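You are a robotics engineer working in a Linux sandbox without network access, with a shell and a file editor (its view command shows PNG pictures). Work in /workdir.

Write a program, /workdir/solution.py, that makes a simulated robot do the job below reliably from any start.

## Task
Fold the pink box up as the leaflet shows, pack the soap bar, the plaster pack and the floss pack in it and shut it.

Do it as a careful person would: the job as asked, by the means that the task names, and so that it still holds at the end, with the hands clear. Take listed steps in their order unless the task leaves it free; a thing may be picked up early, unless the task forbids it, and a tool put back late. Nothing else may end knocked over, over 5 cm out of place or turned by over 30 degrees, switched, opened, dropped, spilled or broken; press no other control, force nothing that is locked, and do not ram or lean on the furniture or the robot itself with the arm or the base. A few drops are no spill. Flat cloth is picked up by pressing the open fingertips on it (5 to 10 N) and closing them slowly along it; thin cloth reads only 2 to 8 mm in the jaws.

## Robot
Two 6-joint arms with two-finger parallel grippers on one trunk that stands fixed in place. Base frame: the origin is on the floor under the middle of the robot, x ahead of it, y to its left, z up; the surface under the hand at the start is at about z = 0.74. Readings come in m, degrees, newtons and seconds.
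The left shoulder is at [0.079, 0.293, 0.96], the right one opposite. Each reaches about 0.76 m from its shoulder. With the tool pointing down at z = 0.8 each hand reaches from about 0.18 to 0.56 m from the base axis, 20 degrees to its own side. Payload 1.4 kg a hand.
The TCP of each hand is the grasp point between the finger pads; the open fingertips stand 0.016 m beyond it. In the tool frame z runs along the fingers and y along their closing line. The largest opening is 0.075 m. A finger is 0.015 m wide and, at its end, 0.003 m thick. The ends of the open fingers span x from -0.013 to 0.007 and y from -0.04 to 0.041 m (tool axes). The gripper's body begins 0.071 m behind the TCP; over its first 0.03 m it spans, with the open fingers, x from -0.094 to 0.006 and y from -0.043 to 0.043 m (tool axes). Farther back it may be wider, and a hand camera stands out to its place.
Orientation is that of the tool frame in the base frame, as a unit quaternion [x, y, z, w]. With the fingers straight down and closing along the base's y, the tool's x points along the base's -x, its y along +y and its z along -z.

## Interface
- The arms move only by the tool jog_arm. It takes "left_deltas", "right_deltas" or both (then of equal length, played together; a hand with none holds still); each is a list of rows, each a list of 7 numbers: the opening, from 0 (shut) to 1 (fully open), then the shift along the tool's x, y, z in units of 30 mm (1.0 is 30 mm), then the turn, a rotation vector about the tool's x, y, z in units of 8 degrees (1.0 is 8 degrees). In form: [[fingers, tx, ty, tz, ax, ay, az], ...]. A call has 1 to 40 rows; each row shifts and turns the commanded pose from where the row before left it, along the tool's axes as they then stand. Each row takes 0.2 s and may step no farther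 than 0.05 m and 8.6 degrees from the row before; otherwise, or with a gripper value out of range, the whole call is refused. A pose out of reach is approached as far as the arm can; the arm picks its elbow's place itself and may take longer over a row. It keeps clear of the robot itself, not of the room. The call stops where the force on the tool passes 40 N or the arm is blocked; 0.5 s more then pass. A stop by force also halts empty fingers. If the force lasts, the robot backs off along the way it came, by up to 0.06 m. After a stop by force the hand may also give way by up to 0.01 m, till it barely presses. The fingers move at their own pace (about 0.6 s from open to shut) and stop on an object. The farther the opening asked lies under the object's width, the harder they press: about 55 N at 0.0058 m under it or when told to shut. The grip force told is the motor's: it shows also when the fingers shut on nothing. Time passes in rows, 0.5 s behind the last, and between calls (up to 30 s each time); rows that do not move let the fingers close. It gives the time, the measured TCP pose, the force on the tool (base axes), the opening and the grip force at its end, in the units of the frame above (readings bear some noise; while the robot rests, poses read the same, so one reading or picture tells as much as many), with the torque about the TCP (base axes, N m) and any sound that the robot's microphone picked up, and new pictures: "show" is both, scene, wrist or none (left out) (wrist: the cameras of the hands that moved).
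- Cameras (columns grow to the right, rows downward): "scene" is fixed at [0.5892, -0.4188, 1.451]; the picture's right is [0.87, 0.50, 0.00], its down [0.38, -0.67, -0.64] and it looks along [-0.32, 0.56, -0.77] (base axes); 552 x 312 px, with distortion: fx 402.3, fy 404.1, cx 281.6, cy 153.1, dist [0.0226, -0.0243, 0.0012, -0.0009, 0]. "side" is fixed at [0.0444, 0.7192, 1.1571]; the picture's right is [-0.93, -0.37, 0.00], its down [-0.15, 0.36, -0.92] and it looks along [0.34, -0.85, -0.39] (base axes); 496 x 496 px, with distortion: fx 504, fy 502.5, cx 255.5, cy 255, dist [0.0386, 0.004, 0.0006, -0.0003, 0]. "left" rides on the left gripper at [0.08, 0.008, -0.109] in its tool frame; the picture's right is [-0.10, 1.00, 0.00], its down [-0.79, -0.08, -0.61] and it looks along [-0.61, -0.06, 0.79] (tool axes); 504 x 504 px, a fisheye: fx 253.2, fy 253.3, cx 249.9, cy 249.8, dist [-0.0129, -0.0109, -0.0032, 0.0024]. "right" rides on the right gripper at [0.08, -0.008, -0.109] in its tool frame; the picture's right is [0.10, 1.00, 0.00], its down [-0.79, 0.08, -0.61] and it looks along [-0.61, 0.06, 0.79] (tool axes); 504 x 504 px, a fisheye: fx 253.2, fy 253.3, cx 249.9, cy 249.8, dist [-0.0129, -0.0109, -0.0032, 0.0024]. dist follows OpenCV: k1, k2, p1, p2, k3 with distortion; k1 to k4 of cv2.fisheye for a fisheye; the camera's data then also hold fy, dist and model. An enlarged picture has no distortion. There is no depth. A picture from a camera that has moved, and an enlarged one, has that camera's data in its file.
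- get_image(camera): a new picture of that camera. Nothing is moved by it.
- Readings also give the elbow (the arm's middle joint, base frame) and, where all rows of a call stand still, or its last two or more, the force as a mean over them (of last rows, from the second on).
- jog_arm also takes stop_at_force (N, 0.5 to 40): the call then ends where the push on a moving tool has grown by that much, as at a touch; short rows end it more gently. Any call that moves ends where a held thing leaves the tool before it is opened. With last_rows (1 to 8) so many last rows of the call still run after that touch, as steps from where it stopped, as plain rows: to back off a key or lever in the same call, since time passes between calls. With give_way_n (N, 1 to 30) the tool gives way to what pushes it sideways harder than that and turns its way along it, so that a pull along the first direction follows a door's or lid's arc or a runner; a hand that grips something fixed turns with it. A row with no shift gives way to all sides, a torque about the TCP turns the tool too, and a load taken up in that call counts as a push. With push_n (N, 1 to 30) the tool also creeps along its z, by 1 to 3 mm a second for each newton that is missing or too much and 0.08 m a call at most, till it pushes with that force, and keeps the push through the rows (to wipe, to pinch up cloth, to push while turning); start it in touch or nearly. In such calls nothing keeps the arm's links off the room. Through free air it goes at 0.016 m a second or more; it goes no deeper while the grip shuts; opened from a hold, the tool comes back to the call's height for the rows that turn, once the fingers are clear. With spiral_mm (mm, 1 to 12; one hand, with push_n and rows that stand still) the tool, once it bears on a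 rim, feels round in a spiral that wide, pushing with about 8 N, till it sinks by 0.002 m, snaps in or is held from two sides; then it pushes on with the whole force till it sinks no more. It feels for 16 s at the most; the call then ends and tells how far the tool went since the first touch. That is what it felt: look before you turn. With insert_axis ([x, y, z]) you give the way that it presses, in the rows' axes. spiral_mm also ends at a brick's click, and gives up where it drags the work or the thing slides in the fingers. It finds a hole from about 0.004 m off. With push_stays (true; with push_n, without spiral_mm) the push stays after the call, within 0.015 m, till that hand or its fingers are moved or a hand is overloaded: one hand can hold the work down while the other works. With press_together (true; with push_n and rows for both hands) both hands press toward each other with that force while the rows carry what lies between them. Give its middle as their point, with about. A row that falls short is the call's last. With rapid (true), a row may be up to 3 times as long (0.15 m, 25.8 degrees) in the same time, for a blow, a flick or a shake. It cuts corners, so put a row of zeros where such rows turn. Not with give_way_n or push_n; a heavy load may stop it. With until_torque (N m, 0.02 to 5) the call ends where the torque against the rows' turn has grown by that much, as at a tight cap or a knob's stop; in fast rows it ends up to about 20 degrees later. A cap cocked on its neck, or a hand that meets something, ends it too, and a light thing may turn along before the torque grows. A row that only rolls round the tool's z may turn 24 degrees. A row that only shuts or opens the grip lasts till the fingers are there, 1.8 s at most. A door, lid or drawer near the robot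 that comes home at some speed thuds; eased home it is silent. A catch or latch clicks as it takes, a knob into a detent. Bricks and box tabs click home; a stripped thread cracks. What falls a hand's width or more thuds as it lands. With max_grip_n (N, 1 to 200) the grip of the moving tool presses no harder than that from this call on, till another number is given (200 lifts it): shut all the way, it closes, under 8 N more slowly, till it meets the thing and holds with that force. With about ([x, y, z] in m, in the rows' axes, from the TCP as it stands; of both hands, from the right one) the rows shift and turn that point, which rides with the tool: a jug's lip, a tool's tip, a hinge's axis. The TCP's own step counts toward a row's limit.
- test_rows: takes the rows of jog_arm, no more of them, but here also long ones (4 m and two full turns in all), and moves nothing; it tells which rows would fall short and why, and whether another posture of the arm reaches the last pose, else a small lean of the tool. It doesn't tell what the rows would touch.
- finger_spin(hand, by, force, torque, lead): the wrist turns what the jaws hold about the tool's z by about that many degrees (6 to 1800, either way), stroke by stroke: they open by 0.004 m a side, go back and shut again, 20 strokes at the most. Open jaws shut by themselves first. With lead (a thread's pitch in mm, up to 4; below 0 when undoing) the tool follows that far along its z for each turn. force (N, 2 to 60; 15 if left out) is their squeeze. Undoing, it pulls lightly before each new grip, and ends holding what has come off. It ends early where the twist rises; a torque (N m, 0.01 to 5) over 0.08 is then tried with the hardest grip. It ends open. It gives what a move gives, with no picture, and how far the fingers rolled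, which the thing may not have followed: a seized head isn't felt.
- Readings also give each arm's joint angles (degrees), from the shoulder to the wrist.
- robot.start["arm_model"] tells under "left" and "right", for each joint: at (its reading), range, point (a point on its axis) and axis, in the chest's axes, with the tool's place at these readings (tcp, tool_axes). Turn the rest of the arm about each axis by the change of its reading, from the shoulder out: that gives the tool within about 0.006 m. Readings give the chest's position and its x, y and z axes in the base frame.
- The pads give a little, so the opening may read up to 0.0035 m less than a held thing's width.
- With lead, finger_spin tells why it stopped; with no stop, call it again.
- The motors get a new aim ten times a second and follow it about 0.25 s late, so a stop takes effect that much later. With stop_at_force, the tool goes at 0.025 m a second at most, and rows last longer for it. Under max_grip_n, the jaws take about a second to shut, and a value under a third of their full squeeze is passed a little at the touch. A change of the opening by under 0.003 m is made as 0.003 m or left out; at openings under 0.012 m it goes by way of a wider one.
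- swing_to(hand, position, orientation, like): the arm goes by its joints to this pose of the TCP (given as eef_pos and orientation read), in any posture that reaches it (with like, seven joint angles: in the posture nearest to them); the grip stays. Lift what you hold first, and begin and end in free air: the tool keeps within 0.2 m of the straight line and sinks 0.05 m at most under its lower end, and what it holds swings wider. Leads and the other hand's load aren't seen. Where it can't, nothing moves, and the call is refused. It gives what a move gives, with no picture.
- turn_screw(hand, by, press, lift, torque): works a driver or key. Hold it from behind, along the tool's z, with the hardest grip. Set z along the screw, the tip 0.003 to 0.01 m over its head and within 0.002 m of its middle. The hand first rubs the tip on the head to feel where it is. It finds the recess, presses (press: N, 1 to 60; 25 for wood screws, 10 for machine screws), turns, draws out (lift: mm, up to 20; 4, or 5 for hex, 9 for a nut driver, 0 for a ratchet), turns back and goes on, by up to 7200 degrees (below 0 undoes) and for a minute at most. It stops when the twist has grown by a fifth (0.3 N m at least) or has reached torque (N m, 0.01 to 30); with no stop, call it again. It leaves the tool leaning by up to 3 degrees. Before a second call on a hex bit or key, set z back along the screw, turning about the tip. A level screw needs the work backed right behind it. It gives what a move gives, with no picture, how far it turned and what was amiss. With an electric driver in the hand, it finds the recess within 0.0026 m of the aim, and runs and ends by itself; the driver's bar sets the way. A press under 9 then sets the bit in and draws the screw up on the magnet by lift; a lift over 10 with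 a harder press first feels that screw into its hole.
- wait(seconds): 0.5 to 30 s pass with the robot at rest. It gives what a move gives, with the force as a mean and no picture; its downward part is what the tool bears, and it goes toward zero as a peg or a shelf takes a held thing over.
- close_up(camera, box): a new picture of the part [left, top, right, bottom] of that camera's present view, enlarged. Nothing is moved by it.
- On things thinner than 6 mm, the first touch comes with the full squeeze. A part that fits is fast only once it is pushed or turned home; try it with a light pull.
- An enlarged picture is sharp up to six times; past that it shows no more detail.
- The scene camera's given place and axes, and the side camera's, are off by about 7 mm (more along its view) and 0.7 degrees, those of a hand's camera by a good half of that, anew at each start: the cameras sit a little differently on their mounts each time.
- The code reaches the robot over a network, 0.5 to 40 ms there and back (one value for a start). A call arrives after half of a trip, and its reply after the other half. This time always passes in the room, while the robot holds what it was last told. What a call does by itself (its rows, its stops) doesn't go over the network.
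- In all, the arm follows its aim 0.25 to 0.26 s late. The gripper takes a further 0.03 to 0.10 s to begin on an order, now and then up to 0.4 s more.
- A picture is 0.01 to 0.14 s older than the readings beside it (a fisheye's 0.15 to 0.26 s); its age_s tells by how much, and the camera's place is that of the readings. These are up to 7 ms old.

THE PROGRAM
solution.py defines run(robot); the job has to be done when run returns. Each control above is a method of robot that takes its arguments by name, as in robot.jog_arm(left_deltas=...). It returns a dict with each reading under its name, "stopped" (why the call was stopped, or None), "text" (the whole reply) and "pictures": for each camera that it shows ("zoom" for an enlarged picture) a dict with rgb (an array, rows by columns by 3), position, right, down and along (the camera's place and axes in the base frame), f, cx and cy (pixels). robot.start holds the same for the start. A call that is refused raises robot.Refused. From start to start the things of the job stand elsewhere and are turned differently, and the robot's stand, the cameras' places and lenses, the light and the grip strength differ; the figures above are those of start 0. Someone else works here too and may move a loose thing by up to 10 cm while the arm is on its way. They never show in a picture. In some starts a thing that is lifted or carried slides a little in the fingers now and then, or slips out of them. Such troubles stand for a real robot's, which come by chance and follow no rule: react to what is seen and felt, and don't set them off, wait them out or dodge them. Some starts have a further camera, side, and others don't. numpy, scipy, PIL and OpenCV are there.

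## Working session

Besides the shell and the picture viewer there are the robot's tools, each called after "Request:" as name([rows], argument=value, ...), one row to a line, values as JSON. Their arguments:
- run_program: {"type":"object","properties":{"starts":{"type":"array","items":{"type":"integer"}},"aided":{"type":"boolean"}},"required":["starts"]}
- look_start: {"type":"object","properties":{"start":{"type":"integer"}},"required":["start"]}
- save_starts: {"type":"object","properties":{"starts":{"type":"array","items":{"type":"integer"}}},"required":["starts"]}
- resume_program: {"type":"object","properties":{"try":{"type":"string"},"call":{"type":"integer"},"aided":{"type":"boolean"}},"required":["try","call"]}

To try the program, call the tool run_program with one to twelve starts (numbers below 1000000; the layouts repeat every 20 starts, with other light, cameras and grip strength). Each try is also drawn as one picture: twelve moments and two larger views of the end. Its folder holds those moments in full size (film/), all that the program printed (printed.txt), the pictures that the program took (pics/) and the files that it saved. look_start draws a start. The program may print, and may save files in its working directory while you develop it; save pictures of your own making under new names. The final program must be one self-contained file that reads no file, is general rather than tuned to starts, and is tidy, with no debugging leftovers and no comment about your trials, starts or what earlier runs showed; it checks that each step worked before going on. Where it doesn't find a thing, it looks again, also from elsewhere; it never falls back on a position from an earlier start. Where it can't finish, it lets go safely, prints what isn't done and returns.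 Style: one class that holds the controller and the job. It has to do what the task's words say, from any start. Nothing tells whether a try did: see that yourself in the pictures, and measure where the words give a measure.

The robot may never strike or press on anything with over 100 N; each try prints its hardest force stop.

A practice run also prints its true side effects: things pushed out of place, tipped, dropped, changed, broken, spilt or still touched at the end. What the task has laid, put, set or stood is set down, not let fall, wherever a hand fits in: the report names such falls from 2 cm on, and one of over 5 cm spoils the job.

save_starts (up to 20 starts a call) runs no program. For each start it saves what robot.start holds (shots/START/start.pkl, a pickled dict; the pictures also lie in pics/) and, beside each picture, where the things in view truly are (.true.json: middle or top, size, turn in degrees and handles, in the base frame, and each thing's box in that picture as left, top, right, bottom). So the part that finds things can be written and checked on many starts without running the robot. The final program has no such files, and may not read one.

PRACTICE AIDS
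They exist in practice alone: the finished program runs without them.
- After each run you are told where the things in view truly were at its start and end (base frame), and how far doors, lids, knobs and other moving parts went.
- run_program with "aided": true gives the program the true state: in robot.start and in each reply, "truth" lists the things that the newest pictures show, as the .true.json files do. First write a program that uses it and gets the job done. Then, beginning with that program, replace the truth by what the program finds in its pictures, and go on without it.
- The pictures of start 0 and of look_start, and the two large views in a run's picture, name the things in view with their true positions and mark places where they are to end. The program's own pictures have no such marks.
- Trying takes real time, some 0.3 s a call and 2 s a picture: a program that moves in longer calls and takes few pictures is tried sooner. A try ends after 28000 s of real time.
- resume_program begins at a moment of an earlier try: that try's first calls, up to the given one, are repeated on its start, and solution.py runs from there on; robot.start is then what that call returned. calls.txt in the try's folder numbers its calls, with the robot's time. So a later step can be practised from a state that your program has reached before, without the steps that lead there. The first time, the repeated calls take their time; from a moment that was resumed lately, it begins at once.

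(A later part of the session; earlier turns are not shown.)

```bash
cd /workdir; cat src/00_head.py src/10_arm.py
```

```text
"""Fold a roll-end postal box from its flat blank, pack three things in it and shut it.

Box frame: origin on the table under the middle of the base, y toward the lid, x toward the side that lies
farther from the robot. It is left-handed where the lid lies to the robot's right, so that the same moves
serve with the hands' parts swapped. Places in the box frame and openings are in mm, the room is in metres.
"""
from collections import namedtuple
from itertools import product

import cv2
import numpy as np
from scipy.ndimage import map_coordinates
from scipy.spatial.transform import Rotation

MM = 0.001
HANDS = ("left", "right")
JOINTS = [0, 1, 3, 4, 5, 6]
OPENING = 75
CARD = 3 * MM
X, Y, UP = np.eye(3)
SIDE, END = {1: "far", -1: "near"}, {1: "back", -1: "front"}
COMPLIANCE = 1.1 / np.array([80, 80, 80, 10, 10, 10])


def mirrored(points):
    return [(-x, y) for x, y in reversed(points)]


def symmetric(half):
    return half + mirrored(half)


def blank_panels():
    """Name: (parent, point on the crease, crease direction, outline), in mm on the flat blank."""
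    side = [(86.5, -78.3), (135.4, -78.3), (135.4, 78.3), (86.5, 78.3)]
    front_ear = [(89.5, -137.7), (123.2, -137.7), (133.4, -118), (133.4, -78.3), (89.5, -78.3)]
    back_ear = [(89.5, 78.3), (133.4, 78.3), (133.4, 113.7), (123, 133.7), (89.5, 133.7)]
    wing = [(82.2, 136), (92.6, 139.5), (105.3, 151.3), (114.3, 164.6), (122.8, 181.6), (122.8, 260), (82.2, 277.3)]
    inner = [(29.5, -184.2), (32.5, -187.2), (62.5, -187.2), (65.5, -184.2), (80.7, -184.2), (83.5, -137.3)]
    return {
        "base": (None, (0, 0), (1, 0), symmetric([(86.5, -81.6), (86.5, 81.6)])),
        "far side": ("base", (86.5, 0), (0, -1), side),
        "near side": ("base", (-86.5, 0), (0, 1), mirrored(side)),
        "far front ear": ("far side", (0, -78.3), (-1, 0), front_ear),
        "near front ear": ("near side", (0, -78.3), (-1, 0), mirrored(front_ear)),
        "far back ear": ("far side", (0, 78.3), (1, 0), back_ear),
        "near back ear": ("near side", (0, 78.3), (1, 0), mirrored(back_ear)),
        "front wall": ("base", (0, -81.6), (-1, 0), symmetric([(88, -130.6), (88, -81.6)])),
        "wall top": ("front wall", (0, -130.6), (-1, 0), symmetric([(83.5, -137.3), (83.5, -130.6)])),
        "inner wall": ("wall top", (0, -137.3), (-1, 0), symmetric(inner)),
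        "back wall": ("base", (0, 81.6), (1, 0), symmetric([(86.5, 81.6), (86.5, 130.7)])),
        "lid": ("back wall", (0, 130.7), (1, 0), symmetric([(82.2, 130.7), (82.2, 283.6)])),
        "far wing": ("lid", (82.2, 0), (0, -1), wing),
        "near wing": ("lid", (-82.2, 0), (0, 1), mirrored(wing)),
        "flap": ("lid", (0, 283.6), (1, 0), symmetric([(76.7, 283.6), (65.2, 324)])),
    }


PANELS = blank_panels()
CREASES = list(PANELS)[1:]

# Length, width and height of the things to pack, and their places in the box (mm).
GOODS = {"soap bar": (78, 50, 20), "plaster pack": (70, 46, 19), "floss pack": (56, 48, 18)}
SLOTS = {"soap bar": (0, 41), "plaster pack": (-30, -26), "floss pack": (39, -25)}
TABLE = 0.74
TIP = np.array([2, 0, 15.5])
ROBOT_PLATE = np.array(list(product([0.15, 0.17], np.arange(-0.45, 0.45, 0.015), [0.8, 0.83, 0.853])))

# Where the box best stands for a stage of the work (m; y counts toward its lid), the rectangles that have to be free
# of things then, and the points that have to be over the table and at least so far (m) from the robot.
Stage = namedtuple("Stage", "x y footprint outposts")
TRAY, FLAT_FRONT = [(-90, -90), (92, 325)], [(-90, -188), (92, 0)]
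FLAT_SIDE, FLAT_WING = [(0, -138), (150, 134)], [(0, 136), (123, 277)]
NEAR_WALL, NEAR_EDGE = [((-95, -80), 0.2), ((-95, 80), 0.2)], [((-139, -55), 0.212)]
STAGES = {
    "blank": Stage(0.39, -0.03, [TRAY, FLAT_FRONT, FLAT_WING, FLAT_SIDE], NEAR_WALL + NEAR_EDGE),
    "far side": Stage(0.365, -0.03, [TRAY, FLAT_FRONT, FLAT_WING, FLAT_SIDE], NEAR_WALL),
    "near side": Stage(0.365, -0.03, [TRAY, FLAT_FRONT, FLAT_WING], NEAR_WALL + NEAR_EDGE),
    "far wing": Stage(0.36, -0.09, [TRAY, FLAT_WING, [(0, 205), (145, 250)]], NEAR_WALL),
    "near wing": Stage(0.38, -0.09, [TRAY], NEAR_WALL + [((-127, 228), 0.25)]),
    "packing": Stage(0.36, -0.04, [TRAY, [(0, -90), (115, 250)]], NEAR_WALL + [((0, 0), 0.34), ((0, 300), 0.335)]),
}

# Fingertip paths that fold the front: y and z (mm), the hand's lean and roll, its opening, and its push along y and z (N).
HOOK = [(-165, 28, 0, 40, 0, 0.7, 0.7), (-156, 49, 0, 20, 0, 1.5, 0.5), (-137, 66, 0, -5, 0, 2.5, -0.5), (-119, 68, 0, -28, 0, 3.5, -2),
        (-103, 61, 0, -28, 0, 3.5, -2.5), (-97, 57, 0, -25, 0, 3, -3)]
ROLL = [(-150, 5, 0, 55, 75, 0, 0), (-128, 6, 0, 55, 75, 0.5, 1), (-119, 18, 0, 56, 75, 1.5, 2.5), (-111, 27, 0, 58, 75, 2, 2),
        (-101, 33, 0, 58, 75, 3, 1.5), (-90, 37, 0, 58, 75, 3.5, 0), (-80, 37, 0, 58, 75, 4, -1.5), (-80, 35, 0, 52, 56, 4, -3),
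        (-80, 35, 0, 26, 46, 4, -5), (-80, 33, -4, 11, 39, 4, -7), (-81, 30, -12, 3, 32, 3, -7), (-82, 27, -20, 2, 23, 1.5, -5),
        (-83, 25, -24, 1, 14, 0, -4)]

# Places in the estimator's state: the box, its creases, then the errors of each arm and fixed camera.
BOX, HANDED = slice(0, 4), 4
FOLD = {name: 5 + i for i, name in enumerate(CREASES)}
SHAPE = 5 + len(CREASES)
ARM_PRIOR = {
    "zero": [0.015, 0.015, 0.015, 0.02, 0.02, 0.05],
    "gain": [0.01] * 6,
    "sag": [0.0, 0.0015, 0.0015, 0.008, 0.01, 0.0],
    "play": [0.002, 0.001, 0.001, 0.002, 0.002, 0.003],
    "local": [0.002, 0.002, 0.003, 0.004, 0.004, 0.004],
    "foot": [0.002] * 3 + [0.004] * 3,
    "mount": [0.003] * 3 + [0.005] * 3,
}
ARM_SIZE = 6 * len(ARM_PRIOR)
ARM = {hand: {kind: slice(SHAPE + i * ARM_SIZE + 6 * j, SHAPE + i * ARM_SIZE + 6 * j + 6)
              for j, kind in enumerate(ARM_PRIOR)} for i, hand in enumerate(HANDS)}
FIXED = {name: slice(SHAPE + 2 * ARM_SIZE + 6 * i, SHAPE + 2 * ARM_SIZE + 6 * i + 6)
         for i, name in enumerate(("scene", "side"))}
STATES = SHAPE + 2 * ARM_SIZE + 12


# A true tool pose, an opening, and the (force, point) pairs that the hand is to press with there.
Aim = namedtuple("Aim", "pose width pushes")

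# A picture and the true pose of its camera.
View = namedtuple("View", "picture camera")


class Failed(Exception):
    """A step of the job could not be done."""


def unit(v):
    return np.asarray(v, float) / np.linalg.norm(v)


def skew(v):
    return np.array([[0, -v[2], v[1]], [v[2], 0, -v[0]], [-v[1], v[0], 0]])


def exp_turn(vector):
    """Rotation matrix of a rotation vector in radians."""
    return cv2.Rodrigues(np.asarray(vector, float))[0]


def log_turn(matrix):
    return Rotation.from_matrix(matrix).as_rotvec()


def turn(axis, degrees):
    return exp_turn(unit(axis) * np.radians(degrees))


def frame(position, rotation):
    pose = np.eye(4)
    pose[:3, :3], pose[:3, 3] = rotation, position
    return pose


def nudge(six):
    return frame(six[:3], exp_turn(six[3:]))


def carry(pose, points):
    return np.asarray(points, float) @ pose[:3, :3].T + pose[:3, 3]


def between(a, b, share):
    rotation = a[:3, :3] @ exp_turn(share * log_turn(a[:3, :3].T @ b[:3, :3]))
    return frame(a[:3, 3] + share * (b[:3, 3] - a[:3, 3]), rotation)


def gap(a, b):
    """Distance and angle between two poses."""
    return np.linalg.norm(a[:3, 3] - b[:3, 3]), np.degrees(np.linalg.norm(log_turn(a[:3, :3].T @ b[:3, :3])))


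def stance(yaw=0, lean=0, roll=0):
    """Tool axes. At yaw 0 the jaws close along y, lean points the fingers toward x and roll toward y."""
    return turn(UP, yaw) @ turn(X, roll) @ turn(Y, -lean) @ np.diag([-1.0, 1.0, -1.0])


def outside(points, low, high):
    """How far the nearest of the points lies outside a block; below 0 if one lies in it."""
    return np.maximum(np.subtract(low, points), np.subtract(points, high)).max(-1).min()


def polar(degrees):
    return np.cos(np.radians(degrees)), np.sin(np.radians(degrees))


def given_camera(picture):
    axes = np.array([picture["right"], picture["down"], picture["along"]]).T
    return frame(picture["position"], Rotation.from_matrix(axes).as_matrix())


def project(picture, camera, points):
    """Pixels of points, for the lens of this picture standing at this pose."""
    x, y, z = np.moveaxis((points - camera[:3, 3]) @ camera[:3, :3], -1, 0)
    k = picture.get("dist")
    if picture.get("model") == "fisheye":
        radius = np.hypot(x, y) + 1e-12
        angle = np.arctan2(radius, z)
        scale = angle * np.polyval([k[3], k[2], k[1], k[0], 1], np.minimum(angle, 1.2) ** 2) / radius
        x, y = x * scale, y * scale
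    else:
        x, y = x / np.maximum(z, MM), y / np.maximum(z, MM)
        if k is not None:
            r2 = np.minimum(x * x + y * y, 1.0)
            scale = np.polyval([k[4], k[1], k[0], 1], r2)
            x, y = (x * scale + 2 * k[2] * x * y + k[3] * (r2 + 2 * x * x),
                    y * scale + 2 * k[3] * x * y + k[2] * (r2 + 2 * y * y))
    return np.stack([picture["cx"] + picture["f"] * x, picture["cy"] + picture.get("fy", picture["f"]) * y], -1)


def sample(image, pixels):
    return map_coordinates(image, [pixels[..., 1], pixels[..., 0]], order=1, cval=np.nan)


def box_frame(shape):
    return frame(shape[:3], exp_turn(UP * shape[3]) @ np.diag([np.sign(shape[HANDED]), 1, 1]))


def panel_poses(shape):
    """Pose of each panel (mapping flat-blank points to the room) and each crease's point and axis."""
    poses = {"base": box_frame(shape) @ frame(UP * CARD / 2, np.eye(3))}
    axes = {}
    for name in CREASES:
        parent, point, direction, _ = PANELS[name]
        point, direction = np.array([*point, 0]) * MM, np.array([*direction, 0.0])
        rotation = exp_turn(direction * shape[FOLD[name]])
        poses[name] = poses[parent] @ frame(point - rotation @ point, rotation)
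        axes[name] = carry(poses[parent], point), poses[parent][:3, :3] @ direction * np.sign(shape[HANDED])
    return poses, axes


def crease_of(name):
    """A point on a panel's crease and the way out from it to the panel's edge, on the flat blank."""
    _, point, direction, _ = PANELS[name]
    return np.array([*point, 0.0]), np.cross(UP, [*direction, 0.0])


def outline(name):
    return np.array(PANELS[name][3], float) * MM


def on_panel(name, points, margin=0.0):
    """Whether flat-blank points lie on the panel's convex hull, widened by the margin."""
    corners = cv2.convexHull(outline(name).astype(np.float32))[:, 0].astype(float)
    along = np.roll(corners, -1, 0) - corners
    outward = np.c_[along[:, 1], -along[:, 0]] / np.linalg.norm(along, axis=1)[:, None]
    return (points[..., :2] @ outward.T - (corners * outward).sum(1) < margin).all(-1)


def rim_samples(name, step=5 * MM):
    """Points along a panel's outline, their outward normals, and the panel (or "") creased on there."""
    corners = outline(name)
    relatives = [other for other in PANELS if PANELS[other][0] == name or other == PANELS[name][0]]
    points, normals = [], []
    for a, b in zip(corners, np.roll(corners, -1, 0)):
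        length = np.linalg.norm(b - a)
        if length > 10 * MM:
            count = max(1, round((length - 5 * MM) / step))
            along = (b - a) / length
            for distance in 2.5 * MM + (np.arange(count) + 0.5) / count * (length - 5 * MM):
                points.append([*(a + along * distance), 0])
                normals.append([along[1], -along[0], 0])
    points, normals = np.array(points), np.array(normals)
    joined = np.full(len(points), "", object)
    for other in relatives:
        joined[on_panel(other, points + 0.5 * MM * normals)] = other
    return points, normals, joined


def overhead(view, middle, cells, step):
    """The view as seen from straight above, on a square grid of a level plane; rows go along x. Black where unseen."""
    offsets = np.arange(-cells, cells + 1) * step
    points = np.stack(np.meshgrid(offsets, offsets, [0.0], indexing="ij"), -1)[:, :, 0] + middle
    pixels = project(view.picture, view.camera, points).astype(np.float32)
    return cv2.remap(view.picture["rgb"], pixels[..., 0], pixels[..., 1], cv2.INTER_LINEAR).astype(np.float32)


def shadow(view, faces, middle, cells, step):
    """The cells of such a grid that the faces (polygons in the room) hide from the view."""
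    eye, hidden = view.camera[:3, 3], np.zeros((2 * cells + 1,) * 2, np.uint8)
    for face in faces:
        reach = 1 / np.maximum((eye[2] - face[:, 2:]) / (eye[2] - middle[2]), 0.25)
        corners = (eye + (face - eye) * reach - middle)[:, 1::-1] / step + cells
        cv2.fillPoly(hidden, [np.round(corners * 16).astype(np.int32)], 1, shift=4)
    return hidden


def balanced(rgb):
    """Colours as shares of those of the pale table nearby."""
    light = rgb.mean(-1)
    pale = (np.ptp(rgb, axis=-1) < 0.2 * light) & (light > 0.55 * np.percentile(light, 90))
    if pale.sum() < 50:
        return rgb / 180
    typical = np.median(rgb[pale], axis=0)
    pale &= np.ptp(rgb / typical, axis=-1) < 0.07 * light / typical.mean()
    small = cv2.resize(np.dstack([rgb, np.ones_like(light)]) * pale[..., None], (24, 24), interpolation=cv2.INTER_AREA)
    near = cv2.resize(cv2.GaussianBlur(small, (0, 0), 1.2), light.shape[::-1]) + 0.01 * np.r_[typical, 1]
    return (rgb * near[..., 3:] / near[..., :3]).astype(np.float32)


def disc(radius):
    return cv2.getStructuringElement(cv2.MORPH_ELLIPSE, (2 * round(radius) + 1,) * 2)


def likeness(name, rgb, step):
    """Two layers of an overhead picture: how much it looks like the named thing, and like what that stands on."""
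    red, green, blue = np.moveaxis(balanced(rgb), -1, 0)
    total = red + green + blue + 0.1
    pink = ((red - green) / total > 0.055) & ((red - green) / total < 0.3) & (blue > 0.9 * green) & (total > 0.4)
    like, ground = pink, total > 1.5
    if name in GOODS:
        like = {"soap bar": (green - blue) / total > 0.14,
                "plaster pack": (red - np.maximum(green, blue)) / total > 0.22,
                "floss pack": (blue > red) & (blue > 1.08) | ((blue - red) / total > 0.03) & (blue > 0.7)}[name]
        like = cv2.morphologyEx((like & (total > 0.3)).astype(np.uint8), cv2.MORPH_CLOSE, disc(5 * MM / step))
        for blob in cv2.findContours(like, cv2.RETR_EXTERNAL, cv2.CHAIN_APPROX_SIMPLE)[0]:
            if max(cv2.minAreaRect(blob)[1]) * step < 0.11:
                cv2.fillConvexPoly(like, cv2.convexHull(blob), 1)
        ground = pink | ground & (np.abs(red - blue) / total < 0.12)
    return np.dstack([np.where(like, 1, -1.0 * (total > 1.5)), np.where(like, -1, ground)]).astype(np.float32)


def match(name, views, faces_at, middle, yaws, span, radius, step):
    """How well a thing's shadow fits its colour, for each yaw and each shift from the middle by up to span.

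    Each view that shows the thing wholly adds about 1 there.
    """
    cells = round(radius / step)
    scores = np.zeros((len(yaws),) + (2 * round(span / step) + 1,) * 2, np.float32)
    for view in views:
        layers = likeness(name, overhead(view, middle, cells + round(span / step), step), step)
< truncated lines 328-378 >
...(6) for hand in HANDS}
        self.mount = {hand: np.linalg.inv(self.read_pose(hand)) @ given_camera(robot.start["pictures"][hand])
                      for hand in HANDS}
        self.adrift, self.clicks = set(), 0
        self.goods, self.packed = {}, {}
        self.table_edge, self.row_end = None, None
        self.state = np.zeros(STATES)
        spread = np.zeros(STATES)
        spread[BOX] = 0.01, 0.01, 0.003, 0.03
        for hand in HANDS:
            for kind, values in ARM_PRIOR.items():
                spread[ARM[hand][kind]] = values
        for place in FIXED.values():
            spread[place] = [0.006] * 3 + [0.01] * 3
        self.covariance = np.diag(spread ** 2)

    # ---------------------------------------------------------------- kinematics

    def read_pose(self, hand):
        return frame(self.reading[hand + "_eef_pos"], Rotation.from_quat(self.reading[hand + "_orientation"]).as_matrix())

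    def read_joints(self, hand):
        return np.radians(self.reading[hand + "_joint angles"])[JOINTS]

    def forward(self, hand, joints):
        """Tool pose, and a point on and the direction of each joint's axis."""
        model = self.model[hand]
        pose, points, axes = self.chest, [], []
        for angle, j in zip(joints, JOINTS):
            point, axis = np.array(model["point"][j]), unit(model["axis"][j])
            points.append(carry(pose, point))
            axes.append(pose[:3, :3] @ axis)
            rotation = exp_turn(axis * (angle - np.radians(model["at"][j])))
            pose = pose @ frame(point - rotation @ point, rotation)
        return pose @ frame(model["tcp"], np.array(model["tool_axes"]).T), np.array(points), np.array(axes)

    def inverse(self, hand, pose, seed):
        """Joint angles near the seed that give the pose; None where there are none."""
        joints = np.array(seed)
        for _ in range(25):
            now, points, axes = self.forward(hand, joints)
            miss = np.r_[pose[:3, 3] - now[:3, 3], log_turn(pose[:3, :3] @ now[:3, :3].T)]
            if np.abs(miss).max() < 2e-4:
                return joints
            jacobian = np.vstack([np.cross(axes, now[:3, 3] - points).T, axes.T])
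            step = np.linalg.solve(jacobian.T @ jacobian + 1e-5 * np.eye(6), jacobian.T @ miss)
            joints = joints + step * min(1.0, 0.5 / np.abs(step).max())
        return None

    def joint_room(self, hand, joints):
        """Degrees left to the nearest joint limit; the stretched elbow counts as one."""
        if joints is None:
            return -90.0
        low, high = np.array(self.model[hand]["range"], float)[JOINTS].T
        low[2] = max(low[2], 20.0)
        return min((np.degrees(joints) - low).min(), (high - np.degrees(joints)).min())

    def error_factors(self, hand, joints):
        """What each kind of joint error is multiplied by in this posture."""
        tool, points, axes = self.forward(hand, joints)
        masses = [(1.4, points[1:3].mean(0)), (1.0, points[2:4].mean(0)), (0.45, points[4]), (0.4, points[5]),
                  (0.7, carry(tool, [-0.04, 0, -0.1]))]
        torque = np.array([sum(mass * 9.81 * np.cross(UP, centre - points[j]) @ axes[j]
                               for mass, centre in masses[max(j - 1, 0):]) for j in range(6)])
        middle = np.radians([35, 35, 90, 35, 90, 0])
        return {"zero": np.ones(6), "gain": joints - middle, "sag": torque - [0, 10, 5, 0, 0, 0],
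                "play": self.slack[hand], "local": np.ones(6)}

    def true_tool(self, hand, joints, about=None):
        """Where the tool truly is at these joint readings.

        With about (a point in the tool frame) also the derivative of its shift and turn by the state.
        """
        places, factors = ARM[hand], self.error_factors(hand, joints)
        tool, points, axes = self.forward(hand, joints + sum(self.state[places[k]] * f for k, f in factors.items()))
        foot = frame(points[0], np.eye(3))
        tool = foot @ nudge(self.state[places["foot"]]) @ np.linalg.inv(foot) @ tool
        if about is None:
            return tool
        point = carry(tool, about)
        by_joint = np.vstack([np.cross(axes, point - points).T, axes.T])
        derivative = np.zeros((6, STATES))
        for kind, factor in factors.items():
            derivative[:, places[kind]] = by_joint * factor
        derivative[:, places["foot"]] = np.block([[np.eye(3), -skew(point - points[0])], [np.zeros((3, 3)), np.eye(3)]])
        return tool, derivative

    def tool(self, hand):
        return self.true_tool(hand, self.joints[hand])

    def as_read(self, hand, pose, seed):
        """The reading, and its joint angles, at which the tool truly stands at this pose."""
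        aim, joints = pose, seed
        for _ in range(2):
            joints = self.inverse(hand, aim, joints)
            if joints is None:
                return aim, None
            aim = pose @ np.linalg.inv(self.true_tool(hand, joints)) @ self.forward(hand, joints)[0]
        return aim, self.inverse(hand, aim, joints)

    def travelled(self, hand, joints):
        """Note a change of posture: the gears' play goes to one side, and local errors are forgotten."""
        change = joints - self.joints[hand]
        self.joints[hand] = joints
        self.slack[hand] = np.clip(self.slack[hand] - change / 0.005, -1, 1)
        place, keep = ARM[hand]["local"], np.exp(-np.linalg.norm(change) / 1.0)
        self.state[place] *= keep
        self.covariance[place] *= keep
        self.covariance[:, place] *= keep
        self.covariance[place, place] += np.diag((1 - keep ** 2) * np.square(ARM_PRIOR["local"]))

    def reach(self, hand, pose):
        """Joint angles for a true pose, whatever the arm's present posture; None where there are none."""
        foot = self.forward(hand, self.joints[hand])[1][0]
        bearing = np.arctan2(pose[1, 3] - foot[1], pose[0, 3] - foot[0])
        twist = (bearing - np.arctan2(-pose[1, 0], -pose[0, 0]) + np.pi) % (2 * np.pi) - np.pi
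        side = 1 if hand == "right" else -1
        joints = self.as_read(hand, pose, [side * bearing, 0.6, 1.6, 0.6, 1.6, side * twist])[1]
        return joints if self.joint_room(hand, joints) > 2 else None

    def leaning(self, hand, pose):
        """The pose, leaned away from the arm's foot by as little as brings it within reach."""
        across = np.cross(pose[:3, 3] - self.forward(hand, self.joints[hand])[1][0], UP)
        for lean in (0, 5, 10, 15, 20, 25, 30, 40, 50, -10, -20):
            leaned = frame(pose[:3, 3], turn(across, lean) @ pose[:3, :3])
            if self.reach(hand, leaned) is not None:
                return leaned
        raise Failed(f"the {hand} arm cannot reach {np.round(pose[:3, 3], 3).tolist()}")

    # ---------------------------------------------------------------- motion

    def take_reading(self, reply):
        self.reading = reply
        self.clicks += reply.get("heard", "").count("click")
        for hand in HANDS:
            joints = self.inverse(hand, self.read_pose(hand), self.read_joints(hand))
            self.travelled(hand, self.read_joints(hand) if joints is None else joints)

    def wait(self, seconds):
        self.take_reading(self.robot.wait(seconds=seconds))

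    def jog(self, steps, **options):
        """Command each hand's list of (pose as read, opening), one a row. Returns whether all rows ran."""
        for first in range(0, len(next(iter(steps.values()))), 40):
            rows = {hand: [] for hand in steps}
            for hand in steps:
                for pose, width in steps[hand][first:first + 40]:
                    step = np.linalg.inv(self.command[hand]) @ pose
                    shift, twist = step[:3, 3], log_turn(step[:3, :3])
                    rows[hand].append([float(v) for v in (width / OPENING, *(shift / 0.03), *(np.degrees(twist) / 8))])
                    self.command[hand], self.opening[hand] = self.command[hand] @ nudge(np.r_[shift, twist]), width
            reply = self.robot.jog_arm(**{hand + "_deltas": rows[hand] for hand in steps}, **options)
            self.take_reading(reply)
            if reply["stopped"] or "out of reach" in reply["text"]:
                self.command.update({hand: self.read_pose(hand) for hand in steps})
                self.adrift |= set(steps)
                return False
        return True

    def swing(self, hand, pose):
        """Go by the joints to a true pose in free air; this also makes the commanded pose known again after a stop."""
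        pose, joints = self.as_read(hand, pose, self.reach(hand, pose))
        self.take_reading(self.robot.swing_to(hand=hand, position=pose[:3, 3].tolist(), like=np.insert(np.degrees(joints), 2, 0).tolist(),
                                              orientation=Rotation.from_matrix(pose[:3, :3]).as_quat().tolist()))
        self.command[hand] = pose
        self.adrift.discard(hand)

    def command_for(self, hand, aim):
        """The command under which the soft joints come to rest at the aim, pressing as it asks."""
        pose, joints = self.as_read(hand, aim.pose, self.joints[hand])
        if self.joint_room(hand, joints) < 0.5:
            raise Failed(f"the {hand} arm cannot reach {np.round(aim.pose[:3, 3], 3).tolist()}")
        self.travelled(hand, joints)
        if not aim.pushes:
            return pose
        _, points, axes = self.forward(hand, joints)
        torque = sum(np.cross(axes, point - points) @ force for force, point in aim.pushes)
        return self.forward(hand, joints + torque * COMPLIANCE)[0]

    def move_both(self, plans, pace=30, **options):
        """Take the hands through their aims together, along straight lines, by at most pace (mm) a row."""
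        steps = {hand: [(self.command[hand], self.opening[hand])] for hand in plans}
        for aims in zip(*plans.values()):
            legs = {hand: (*steps[hand][-1], self.command_for(hand, aim), aim.width) for hand, aim in zip(plans, aims)}
            gaps = np.array([gap(start, end) for start, _, end, _ in legs.values()])
            count = max(1, int(np.ceil((gaps / [pace * MM, 8]).max())))
            for hand, (start, first, end, last) in legs.items():
                steps[hand] += [(between(start, end, share), last if min(first, last) == 0 else first + share * (last - first))
                                for share in np.arange(1, count + 1) / count]
        return self.jog({hand: rows[1:] for hand, rows in steps.items()}, **options)

    def move(self, hand, aims, pace=30, **options):
        return self.move_both({hand: aims}, pace, **options)

    def settle(self, hand, aim, within=0.7 * MM):
        """Work against the joints' friction until the tool rests at the aim."""
        for _ in range(3):
            miss = aim.pose[:3, 3] - self.tool(hand)[:3, 3]
            if np.linalg.norm(miss) < within:
                return
            shifted = frame(np.clip(miss, -6 * MM, 6 * MM), np.eye(3)) @ self.command[hand]
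            self.jog({hand: [(shifted, self.opening[hand])]})

    def follow(self, hand, aims, pace=6):
        """Go through the aims one by one, making up at each for what the load held the tool back at the last."""
        offset = np.zeros(3)
        for aim in aims:
            self.move(hand, [aim._replace(pose=frame(offset, np.eye(3)) @ aim.pose)], pace)
            offset = np.clip(offset + 0.7 * (aim.pose[:3, 3] - self.tool(hand)[:3, 3]), -15 * MM, 15 * MM)

    def jaws(self, hand, width, force=200):
        """Open or shut the fingers, squeezing with no more than the force. Returns the opening reached."""
        self.jog({hand: [(self.command[hand], width)]}, max_grip_n=force)
        return self.width(hand)

    def width(self, hand):
        return self.reading[hand + "_width"] / MM

    def raised(self, hand, pose, height):
        rise = max(0.0, self.state[2] + height * MM - pose[2, 3])
        return self.leaning(hand, frame(UP * rise, np.eye(3)) @ pose)

    def travel(self, hand, aim, height=120):
        """Go up to the height, across by the joints, and down to the aim."""
        start, end = self.raised(hand, self.tool(hand), height), self.raised(hand, aim.pose, height)
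        if hand in self.adrift:
            self.move(hand, [Aim(start, self.opening[hand], ())], 45)
            self.swing(hand, start)
        first, last = self.reach(hand, start), self.reach(hand, end)
        count = max(1, int(np.ceil(np.abs(last - first).max() / 0.25)))
        across = [self.true_tool(hand, first + (last - first) * k / count) for k in range(1, count + 1)]
        aims = [Aim(start, self.opening[hand], ())] + [Aim(pose, aim.width, ()) for pose in across] + [aim]
        if not self.move(hand, aims, 45):
            raise Failed(f"the {hand} arm was stopped on its way")

    def ease(self, hand, rise=20):
        """Stop pressing where the hand now is, then lift it."""
        here = self.tool(hand)
        self.move(hand, [Aim(frame(UP * up * MM, np.eye(3)) @ here, self.opening[hand], ()) for up in (3, rise)], 20)

    def withdraw(self, hand, back=55):
        """Stop pressing, and draw the fingers back along their length."""
        here = frame(3 * MM * UP, np.eye(3)) @ self.tool(hand)
        self.move(hand, [Aim(here @ frame(-way * MM * UP, np.eye(3)), self.opening[hand], ()) for way in (0, back)], 20)

    def park(self, hand, height=120):
        side = 1 if hand == "left" else -1
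        pose = frame([0.29, side * 0.36, self.state[2] + 0.24], stance(-side * 45, 5))
        if hand in self.adrift or gap(self.tool(hand), pose)[0] > 0.03:
            self.travel(hand, Aim(pose, self.opening[hand], ()), height)

    def aim(self, point, axes, width=0, finger=0, force=None, other_force=None):
        """Aim that puts a fingertip (1 or -1; 0 for their middle) at a point of the box frame.

        That fingertip presses with the force, and the opposite one with the other force.
        """
        box, point = box_frame(self.state), np.array(point, float)
        tip = TIP + finger * width / 2 * Y
        pose = box @ frame((point - axes @ tip) * MM, axes) @ np.diag([1, np.sign(self.state[HANDED]), 1, 1])
        places = (force, point), (other_force, point - axes[:, 1] * finger * width)
        return Aim(pose, width, [(box[:3, :3] @ push, carry(box, at * MM)) for push, at in places if push is not None])

    def hand_at(self, end):
        """The hand on the side of the box's lid (1) or of its front (-1)."""
        return "left" if end * np.cos(self.state[3]) > 0 else "right"

    def within_reach(self, hand, aims):
        return all(self.reach(hand, aim.pose) is not None for aim in aims)

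    def fingertip(self, hand, finger=0):
        """Where a fingertip is in the box frame."""
        tip = (TIP + np.sign(self.state[HANDED]) * finger * self.width(hand) / 2 * Y) * MM
        return carry(np.linalg.inv(box_frame(self.state)) @ self.tool(hand), tip) / MM
```

```bash
cd /workdir; sed -n 322,366p src/00_head.py; sed -n 1,16p src/10_arm.py; cat src/20_see.py
```

```text
    Each view that shows the thing wholly adds about 1 there.
    """
    cells = round(radius / step)
    scores = np.zeros((len(yaws),) + (2 * round(span / step) + 1,) * 2, np.float32)
    for view in views:
        layers = likeness(name, overhead(view, middle, cells + round(span / step), step), step)
        for score, yaw in zip(scores, yaws):
            inside = shadow(view, faces_at(yaw), middle, cells, step)
            ring = cv2.dilate(inside, disc(9 * MM / step)) - inside
            pattern = np.dstack([part / max(part.sum(), 1) / 2 for part in (inside, ring)])
            score += cv2.matchTemplate(layers, pattern.astype(np.float32), cv2.TM_CCORR)
    return scores


def best_match(scores, middle, yaws, step):
    """The best place (x, y, yaw) of a match, and its score."""
    turned, row, column = np.unravel_index(scores.argmax(), scores.shape)
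    return np.r_[middle[:2] + (np.array([row, column]) - scores.shape[1] // 2) * step, yaws[turned]], float(scores.max())


def block_faces(name, place, table):
    """The faces that show a thing's colour: of the white floss pack only the top does."""
    length, width, height = np.multiply(GOODS[name], MM)
    ring = np.array([(1, 1, 0), (-1, 1, 0), (-1, -1, 0), (1, -1, 0)]) * (length / 2, width / 2, 0)
    low = carry(frame([*place[:2], table], exp_turn(UP * place[2])), ring)
    high = low + height * UP
    sides = [np.array([low[i - 1], low[i], high[i], high[i - 1]]) for i in range(4)]
    return [high] + sides * (name != "floss pack")


def box_faces(shape):
    return [carry(pose, np.c_[outline(name), np.zeros(len(outline(name)))]) for name, pose in panel_poses(shape)[0].items()]


def panel_grid(name):
    corners = outline(name)
    spans = [np.linspace(low, high, 2 + round((high - low) / 0.012)) for low, high in zip(corners.min(0), corners.max(0))]
    grid = np.array(list(product(*spans, [0.0])))
    return grid[on_panel(name, grid, 0.1 * MM)]


RIMS = {name: rim_samples(name) for name in PANELS}
GRIDS = {name: np.vstack([panel_grid(name), RIMS[name][0]]) for name in PANELS}


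class BoxPacker:
    """Controller for the two arms, estimator of the box and of the arms' errors, and the job itself."""

    def __init__(self, robot):
        self.robot = robot
        self.reading = robot.start
        self.model = robot.start["arm_model"]
        self.chest = frame(robot.start["chest position"], np.array(robot.start["chest axes"]).T)
        self.command = {hand: self.read_pose(hand) for hand in HANDS}
        self.opening = {hand: OPENING for hand in HANDS}
        self.joints = {hand: self.read_joints(hand) for hand in HANDS}
        self.slack = {hand: np.zeros(6) for hand in HANDS}
        self.mount = {hand: np.linalg.inv(self.read_pose(hand)) @ given_camera(robot.start["pictures"][hand])
                      for hand in HANDS}
        self.adrift, self.clicks = set(), 0
        self.goods, self.packed = {}, {}
    # ---------------------------------------------------------------- estimation

    def absorb(self, derivative, miss, noise):
        """Kalman update with measurements that miss their prediction by this much."""
        spread = derivative @ self.covariance @ derivative.T + np.diag(np.square(noise) * np.ones(len(miss)))
        gain = np.linalg.solve(spread, derivative @ self.covariance).T
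        self.state += gain @ miss
        self.covariance -= gain @ spread @ gain.T

    def expect(self, name, degrees, doubt):
        """Forget what was known of a crease, and take it to stand within doubt of these degrees."""
        place = FOLD[name]
        self.state[place] = np.radians(degrees)
        self.covariance[place], self.covariance[:, place] = 0, 0
        self.covariance[place, place] = np.radians(doubt) ** 2

    def unsettle(self, shift, degrees):
        """Allow for the box having been moved by about that much."""
        self.covariance[BOX, BOX] += np.diag([shift * MM, shift * MM, 0, np.radians(degrees)]) ** 2

    def angle(self, name):
        return np.degrees(self.state[FOLD[name]])

    def camera(self, name, picture):
        """A camera's true pose, and the derivative of its shift and turn by the state."""
        if name in FIXED:
            given, error = given_camera(picture), self.state[FIXED[name]]
            derivative = np.zeros((6, STATES))
            derivative[:, FIXED[name]] = np.eye(6)
            return frame(given[:3, 3] + error[:3], exp_turn(error[3:]) @ given[:3, :3]), derivative
        mount = self.mount[name] @ nudge(self.state[ARM[name]["mount"]])
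        tool, derivative = self.true_tool(name, self.joints[name], about=mount[:3, 3])
        pose = tool @ mount
        derivative[:, ARM[name]["mount"]] = np.kron(np.eye(2), pose[:3, :3])
        return pose, derivative

    def find_fingertips(self, hand, picture):
        """Learn how the hand's camera sits on its mount from where it shows the open fingertips."""
        bright = picture["rgb"].max(-1).astype(np.float32)
        along, across = np.arange(-26, 16, 0.25), np.arange(-18, 18, 0.25)
        place = ARM[hand]["mount"]
        for side in (-1, 1):
            tip = np.array([4.5 * MM, side * (self.reading[hand + "_width"] / 2 + 1.2 * MM), 16.5 * MM])
            mount = self.mount[hand] @ nudge(self.state[place])
            pixel = project(picture, mount, tip)
            ahead = unit(pixel - project(picture, mount, tip + np.array([0, side, -10]) * MM))
            aside = np.array([-ahead[1], ahead[0]])
            patch = sample(bright, pixel + along[:, None, None] * ahead + across[None, :, None] * aside)
            dark, light = np.percentile(patch, [4, 70])
            labels = cv2.connectedComponents((patch < (dark + light) / 2).astype(np.uint8))[1]
            if light < 1.6 * dark or not labels[0].any():
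                continue
            finger = labels == np.bincount(labels[0][labels[0] > 0]).argmax()
            end = np.nonzero(finger.any(1))[0].max()
            near_end = finger[max(end - 12, 0):end - 4]
            if end < 20 or end > len(along) - 4 or near_end.sum(1).max() > 40:
                continue
            seen = pixel + along[end] * ahead + (near_end * across).sum() / near_end.sum() * aside
            derivative = np.zeros((2, STATES))
            derivative[:, place] = np.array([project(picture, mount @ nudge(1e-4 * e), tip) - pixel for e in np.eye(6)]).T / 1e-4
            self.absorb(derivative, seen - pixel, 0.5)

    def visible_rims(self, shape, camera):
        """Sample points on the rims of the panels' faces that the camera sees."""
        poses, _ = panel_poses(shape)
        eye = camera[:3, 3]
        parts = []
        for index, (name, (points, normals, joined)) in enumerate(RIMS.items()):
            facing = np.sign(carry(np.linalg.inv(poses[name]), eye)[2])
            keep = joined == ""
            parts.append((np.full(keep.sum(), index), points[keep] + facing * CARD / 2 * UP, normals[keep]))
        owner, points, normals = (np.concatenate(column) for column in zip(*parts))
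        stack = np.array(list(poses.values()))[owner]
        room = np.einsum("nij,nj->ni", stack[:, :3, :3], points) + stack[:, :3, 3]
        seen = np.ones(len(owner), bool)
        for index, name in enumerate(PANELS):
            back = np.linalg.inv(poses[name])
            local, origin = carry(back, room), carry(back, eye)
            behind = (local[:, 2] * np.sign(origin[2]) < -CARD) & (owner != index)
            share = local[:, 2] / (local[:, 2] - origin[2] + 1e-12)
            seen &= ~(behind & on_panel(name, local + share[:, None] * (origin - local), 1.5 * MM))
        return owner[seen], points[seen], normals[seen]

    @staticmethod
    def rim_pixels(picture, camera, shape, owner, points):
        """Pixels of panel points and their derivative by the camera's pose and the box's shape."""
        poses, axes = panel_poses(shape)
        stack = np.array(list(poses.values()))[owner]
        room = np.einsum("nij,nj->ni", stack[:, :3, :3], points) + stack[:, :3, 3]
        pixels = project(picture, camera, room)
        by_point = np.stack([project(picture, camera, room + 1e-5 * e) - pixels for e in np.eye(3)], -1) / 1e-5
        motion = np.zeros((len(room), 3, 6 + SHAPE))
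        motion[:, :, :3], motion[:, :, 6:9] = -np.eye(3), np.eye(3)
        for k, e in enumerate(np.eye(3)):
            motion[:, :, 3 + k] = -np.cross(e, room - camera[:3, 3])
        motion[:, :, 9] = np.cross(UP, room - shape[:3])
        for index, name in enumerate(PANELS):
            rows = owner == index
            while name != "base":
                motion[rows, :, 6 + FOLD[name]] = np.cross(axes[name][1], room[rows] - axes[name][0])
                name = PANELS[name][0]
        return pixels, by_point @ motion

    @staticmethod
    def match_rims(layers, pixels, normals, reach):
        """Offset along each normal of the step from pink card to something else; nan where none shows."""
        offsets = np.arange(-reach - 4, reach + 4.01, 0.5)
        pinkness, light, redness = (sample(layer, pixels[:, None] + normals[:, None] * offsets[:, None]) for layer in layers)
        fits = (pinkness[:, :-16] > 0.07) & (pinkness[:, 16:] < 0.05) & (light[:, 16:] > 0.65 * light[:, :-16])
        step = np.nan_to_num(np.where(fits, redness[:, 6:-10] - redness[:, 10:-6], 0))
        rows, best = np.arange(len(step)), step.argmax(1)
        inside = np.clip(best, 1, step.shape[1] - 2)
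        a, b, c = (step[rows, inside + k] for k in (-1, 0, 1))
        fine = np.clip(0.5 * (a - c) / np.minimum(a - 2 * b + c, -1e-6), -0.5, 0.5)
        return np.where((b > 8) & (best == inside), offsets[8:-8][inside] + 0.5 * fine, np.nan)

    def fit_picture(self, name, picture):
        """Fit the box's outline to a picture and update the state. Returns how many rim points agreed."""
        rgb = cv2.GaussianBlur(picture["rgb"].astype(np.float32), (0, 0), 0.7)
        redness = rgb[..., 0] - rgb[..., 1]
        layers = redness / (rgb[..., 0] + rgb[..., 1] + 20), rgb.mean(-1), redness
        start, derivative = self.camera(name, picture)
        link = np.vstack([derivative, np.eye(SHAPE, STATES)])
        prior = link @ self.covariance @ link.T + np.diag([0.0003 ** 2] * 3 + [0.001 ** 2] * 3 + [1e-10] * SHAPE)
        firmness = np.linalg.inv(prior)
        change = np.zeros(6 + SHAPE)

        def placed():
            return frame(start[:3, 3] + change[:3], exp_turn(change[3:6]) @ start[:3, :3]), self.state[:SHAPE] + change[6:]

        for reach in (30, 20, 12, 6, 4, 3):
            camera, shape = placed()
            owner, points, outward = self.visible_rims(shape, camera)
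            pixels, _ = self.rim_pixels(picture, camera, shape, owner, points)
            along = self.rim_pixels(picture, camera, shape, owner, points + MM * np.cross(UP, outward))[0] - pixels
            out = self.rim_pixels(picture, camera, shape, owner, points + MM * outward)[0] - pixels
            normals = np.c_[along[:, 1], -along[:, 0]] / (np.linalg.norm(along, axis=1)[:, None] + 1e-9)
            normals *= np.sign((normals * out).sum(1))[:, None]
            found = self.match_rims(layers, pixels, normals, reach)
            good = np.isfinite(found)
            if good.sum() < 20:
                return 0
            owner, points, normals, targets = owner[good], points[good], normals[good], (pixels + found[:, None] * normals)[good]
            for _ in range(4):
                pixels, slope = self.rim_pixels(picture, *placed(), owner, points)
                miss, slope = ((targets - pixels) * normals).sum(1), np.einsum("ni,nij->nj", normals, slope)
                width = max(0.7, reach / 5)
                weight = 1 / (1 + (miss / width) ** 2) / (1.5 * width) ** 2
                evidence = slope.T @ (slope * weight[:, None])
                change += np.linalg.solve(evidence + firmness, slope.T @ (weight * miss) - firmness @ change)
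        gain = self.covariance @ link.T @ firmness
        self.state += gain @ change
        self.covariance -= gain @ (prior - np.linalg.inv(evidence + firmness)) @ gain.T
        self.covariance = (self.covariance + self.covariance.T) / 2
        return int((np.abs(miss) < 1).sum())

    def look(self, name, fingertips=False):
        picture = self.robot.get_image(camera=name)["pictures"][name]
        if fingertips:
            self.find_fingertips(name, picture)
        self.fit_picture(name, picture)
        return picture
```

```bash
cd /workdir; cat src/25_find.py
```

```text
    # ---------------------------------------------------------------- finding things

    def view(self, name):
        picture = self.robot.get_image(camera=name)["pictures"][name]
        return View(picture, self.camera(name, picture)[0])

    def match_box(self, views, middle, yaws, span):
        def faces_at(yaw):
            shape = self.state[:SHAPE].copy()
            shape[BOX] = *middle, yaw
            return box_faces(shape)

        return match("box", views, faces_at, middle, yaws, span, 0.4, 4 * MM)

    def search_blank(self, views):
        """Place (x, y, yaw) of the flat blank anywhere before the robot, and its score."""
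        middle, yaws = np.array([0.38, 0, TABLE]), np.radians(np.arange(-90, 270, 4))
        return best_match(self.match_box(views, middle, yaws, 0.32), middle, yaws, 4 * MM)

    def search_good(self, name, views, near=None, span=0.12):
        """Place (x, y, yaw) of a thing to pack, anywhere or near a place, and its score."""
        height = self.state[2] + GOODS[name][2] * MM * (1 if name == "floss pack" else 0.5)
        place, span = (np.array([0.5, 0, 0]), 0.45) if near is None else (near, span)
        for step, turns in ((3 * MM, np.arange(-90, 90, 10)), (2 * MM, np.arange(-12, 13, 4)), (MM, np.arange(-4, 5))):
            middle, yaws = np.r_[place[:2], height], place[2] + np.radians(turns)
            scores = match(name, views, lambda yaw: block_faces(name, (*middle[:2], yaw), self.state[2]), middle, yaws, span, 0.07, step)
            (place, score), span = best_match(scores, middle, yaws, step), 0.03 if step > 2 * MM else 0.01
        return place, score

    def find_blank(self):
        """Find the flat blank in all cameras' pictures, and take the side on which its lid lies."""
        self.state[2], self.state[HANDED] = TABLE, 1
        for hand in HANDS:
            self.park(hand)
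        place, score = self.search_blank([self.view(name) for name in ("scene", *HANDS)])
        if score < 0.8:
            raise Failed("the flat pink box is not in sight")
        self.state[[0, 1, 3]], self.state[HANDED] = place, np.sign(np.cos(place[2]))

    def look_down(self, hand, x, y):
        """A view of the table around a place from above."""
        pose = self.leaning(hand, frame([x - 0.1, y, self.state[2] + 0.24], stance(0, 10)))
        self.travel(hand, Aim(pose, OPENING, ()), 200)
        picture = self.look(hand)
        return View(picture, self.camera(hand, picture)[0])

    def find_goods(self, names):
        """Look the table over with both hands' cameras for these things."""
        for x, spots in ((0.48, (0.22, 0.02)), (0.56, (0.32, 0.12)), (0.4, (0.32, 0.1))):
            views = []
            for hand, side in zip(HANDS, (1, -1)):
                views += [self.look_down(hand, x, side * y) for y in spots]
                self.park(hand, 200)
            found = {name: self.search_good(name, views) for name in names}
            self.goods.update({name: place for name, (place, score) in found.items() if score > 1.3})
            names = [name for name, (_, score) in found.items() if score <= 1.3]
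            if not names:
                return
        raise Failed(f"the {names[0]} is not in sight")

    def find_table_edge(self):
        """The table's near edge is the last dark line across the picture before the box."""
        picture = self.look("scene")
        middle, cells, step = np.array([0.3, 0, self.state[2]]), 200, 2 * MM
        rgb = balanced(overhead(View(picture, self.camera("scene", picture)[0]), middle, cells, step))
        pale, light = np.abs(rgb - 1).max(-1) < 0.15, rgb.mean(-1)
        drop = pale[4:-2] & pale[6:] & (light[:-6] < 0.85 * light[4:-2]) & (light[:-6] > 0)
        places = middle[0] + (np.arange(len(drop)) - cells) * step
        lines = places[(drop.sum(1) > 50) & (places < self.state[0] - 0.08)]
        self.table_edge = lines.max() if len(lines) else self.state[0] - 0.13

    def survey(self):
        self.find_table_edge()
        self.find_goods(list(GOODS))
        self.row_end = max(self.top_of(name)[:, 0].max() for name in GOODS)

    # ---------------------------------------------------------------- making room

    def top_of(self, name, place=None):
        """Points on the top of a thing to pack, where it lies or at another place."""
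        x, y, yaw = self.goods[name] if place is None else place
        shares = np.linspace(-0.5, 0.5, 5)
        points = np.array(list(product(shares, shares, [1]))) * GOODS[name] * MM
        return carry(frame([x, y, self.state[2]], exp_turn(UP * yaw)), points)

    def obstacles(self, but):
        """Points on the robot's plate, on the box and on the things to pack, but for one."""
        poses = panel_poses(self.state)[0]
        return np.vstack([ROBOT_PLATE] + [carry(poses[name], GRIDS[name]) for name in PANELS if name != "base"]
                         + [self.top_of(name, place) for name, place in {**self.goods, **self.packed}.items() if name != but])

    @staticmethod
    def leeway(aim, points):
        """How far (mm) the points stay from the hand."""
        local, half = carry(np.linalg.inv(aim.pose), points) / MM, aim.width / 2
        blocks = [(-18, 7, half + 5, -1, 16), (-33, 7, half + 8, -18, -1), (-48, 7, half + 14, -30, -18), (-62, 7, half + 19, -42, -30),
                  (-94, 7, max(half + 24, 43), -86, -42), (-75, -13, 31, -190, -86), (-15, 104, 21, -135, -103)]
        return min(outside(local, (x0, -y, z0), (x1, y, z1)) for x0, x1, y, z0, z1 in blocks)

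    def over_good(self, place, yaw, lean, height, width, force=None):
        """Aim that puts the fingertips at a height over a place on the table."""
        axes, point = stance(np.degrees(yaw), lean), np.r_[place[:2], self.state[2] + height * MM]
        return Aim(frame(point - axes @ TIP * MM, axes), width, () if force is None else [(force, point)])

    def foot(self, hand):
        return self.forward(hand, self.joints[hand])[1][0][:2]

    def hands_for(self, place):
        return sorted(HANDS, key=lambda hand: np.linalg.norm(place[:2] - self.foot(hand)))

    def go_over(self, hand, aim):
        """Bring one hand over the things to pack, with the other out of the way."""
        height = 200 if self.angle("back wall") > 10 else 120
        self.park(HANDS[hand == "left"], height)
        self.travel(hand, aim, height)

    def sight(self, hand, name):
        """Look at a thing from close by. Returns whether it lies where it was thought to."""
        known = self.goods[name]
        place, score = self.search_good(name, [self.view(hand)], known)
        if score < 0.65:
            self.park(hand, 200)
            self.find_goods([name])
            return False
        place[2] = known[2] + (place[2] - known[2] + np.pi / 2) % np.pi - np.pi / 2
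        self.goods[name] = place
        return np.linalg.norm(place[:2] - known[:2]) < 12 * MM and abs(place[2] - known[2]) < 0.2

    def drag_path(self, hand, name, target):
        """Aims that slide a thing to the target with two fingertips on its top."""
        start, obstacles = self.goods[name], self.obstacles(name)
        way, out = target - start, start[:2] - self.foot(hand)
        push = 2.5 * np.r_[way[:2], 0] / max(np.linalg.norm(way[:2]), 0.03)

        def step(share, aside):
            yaw = np.arctan2(out[1], out[0]) + aside + (share - 0.2) * way[2]
            for lean in range(20, 48, 3):
                aim = self.over_good(start + share * way, yaw, lean, GOODS[name][2], 28, push * (share > 0) - 7 * UP)
                if self.within_reach(hand, [aim, self.drawn_back(aim, -10)]):
                    return aim if min(self.leeway(self.drawn_back(aim, 0, up), obstacles) for up in (0, 50, 100)) > 4 else None
            return None

        for aside in np.radians([0, 20, -20, 40, -40, 60, -60]):
            path = [step(share, aside) for share in np.linspace(0, 1, 6)]
            if None not in path:
                return path
        raise Failed(f"the {name} is out of reach")

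    @staticmethod
    def drawn_back(aim, back, up=0):
        pose = frame(up * MM * UP, np.eye(3)) @ aim.pose @ frame(-back * MM * UP, np.eye(3))
        return Aim(pose, aim.width, ())

    def drag(self, name, target):
        """Slide a thing to the target (x, y, yaw); it is left alone if it is found to lie elsewhere than was thought."""
        hand = self.hands_for(self.goods[name])[0]
        self.go_over(hand, self.drawn_back(self.drag_path(hand, name, target)[0], 35, 25)._replace(width=OPENING))
        if self.sight(hand, name):
            path = self.drag_path(hand, name, target)
            self.move(hand, [self.drawn_back(path[0], 0, 10)], 15)
            self.settle(hand, self.drawn_back(path[0], 0, 10), 1.5 * MM)
            self.move(hand, [self.drawn_back(path[0], 0)] + path, 8)
            self.goods[name] = np.r_[carry(self.tool(hand), TIP * MM)[:2], target[2]]
            self.ease(hand, 12)
            self.move(hand, [self.drawn_back(Aim(self.tool(hand), OPENING, ()), 30, 20)])
            self.sight(hand, name)
        return hand

    def standing_at(self, site):
        """The box's x, y and yaw in the room for a site, whose y counts toward the lid and whose yaw brings the lid nearer."""
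        x, y, yaw = site
        return np.array([x, y, yaw] if self.state[HANDED] > 0 else [x, -y, np.pi - yaw])

    def room_at(self, place, stage, points):
        """How far (mm) the points are from the box's footprint at a place, and how much too near the robot it is."""
        box = box_frame([place[0], place[1], 0, place[2], self.state[HANDED]])
        local = carry(np.linalg.inv(box), points)[:, :2] / MM
        short = max(max(least, self.table_edge) - carry(box, np.r_[point, 0] * MM)[0] for point, least in stage.outposts)
        return min(outside(local, *corners) for corners in stage.footprint), max(short / MM, 0)

    def spare(self, name):
        """How far a thing can go back toward the end of the row."""
        spare = self.row_end - self.top_of(name)[:, 0].max()
        return spare if spare > 15 * MM else 0

    def make_room(self, name, side):
        """Slide the box by a side (0: flat) to where a stage of the work has room, and first push back what lies in the way."""
        stage = STAGES[name]
        lined_up = np.vstack([self.top_of(good) + self.spare(good) * X for good in self.goods] + [np.full((1, 3), 9.0)])

        def cost(place):
            room, short = self.room_at(place, stage, lined_up)
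            miss = place - self.standing_at((stage.x, stage.y, 0))
            miss[2] = (miss[2] + np.pi) % (2 * np.pi) - np.pi
            return np.square([*(miss / (0.02, 0.025, 0.09)), max(14 - room, 0) / 4, short / 2]).sum()

        sites = product(stage.x + np.arange(-0.05, 0.061, 0.005), stage.y + np.arange(-0.03, 0.031, 0.015), np.radians(np.arange(-8, 11, 2)))
        best = min(map(self.standing_at, sites), key=cost)
        for good in list(self.goods):
            for _ in range(3):
                room = self.room_at(best, stage, self.top_of(good))[0]
                if room < 8 and self.spare(good):
                    self.park(self.drag(good, self.goods[good] + min(self.spare(good), (25 - room) * MM) * X))
        for _ in range(2):
            if cost(self.state[[0, 1, 3]]) > cost(best) + 3:
                self.park(self.shift_box(side, best) if side else self.drag_blank(best))

    # ---------------------------------------------------------------- folding
```

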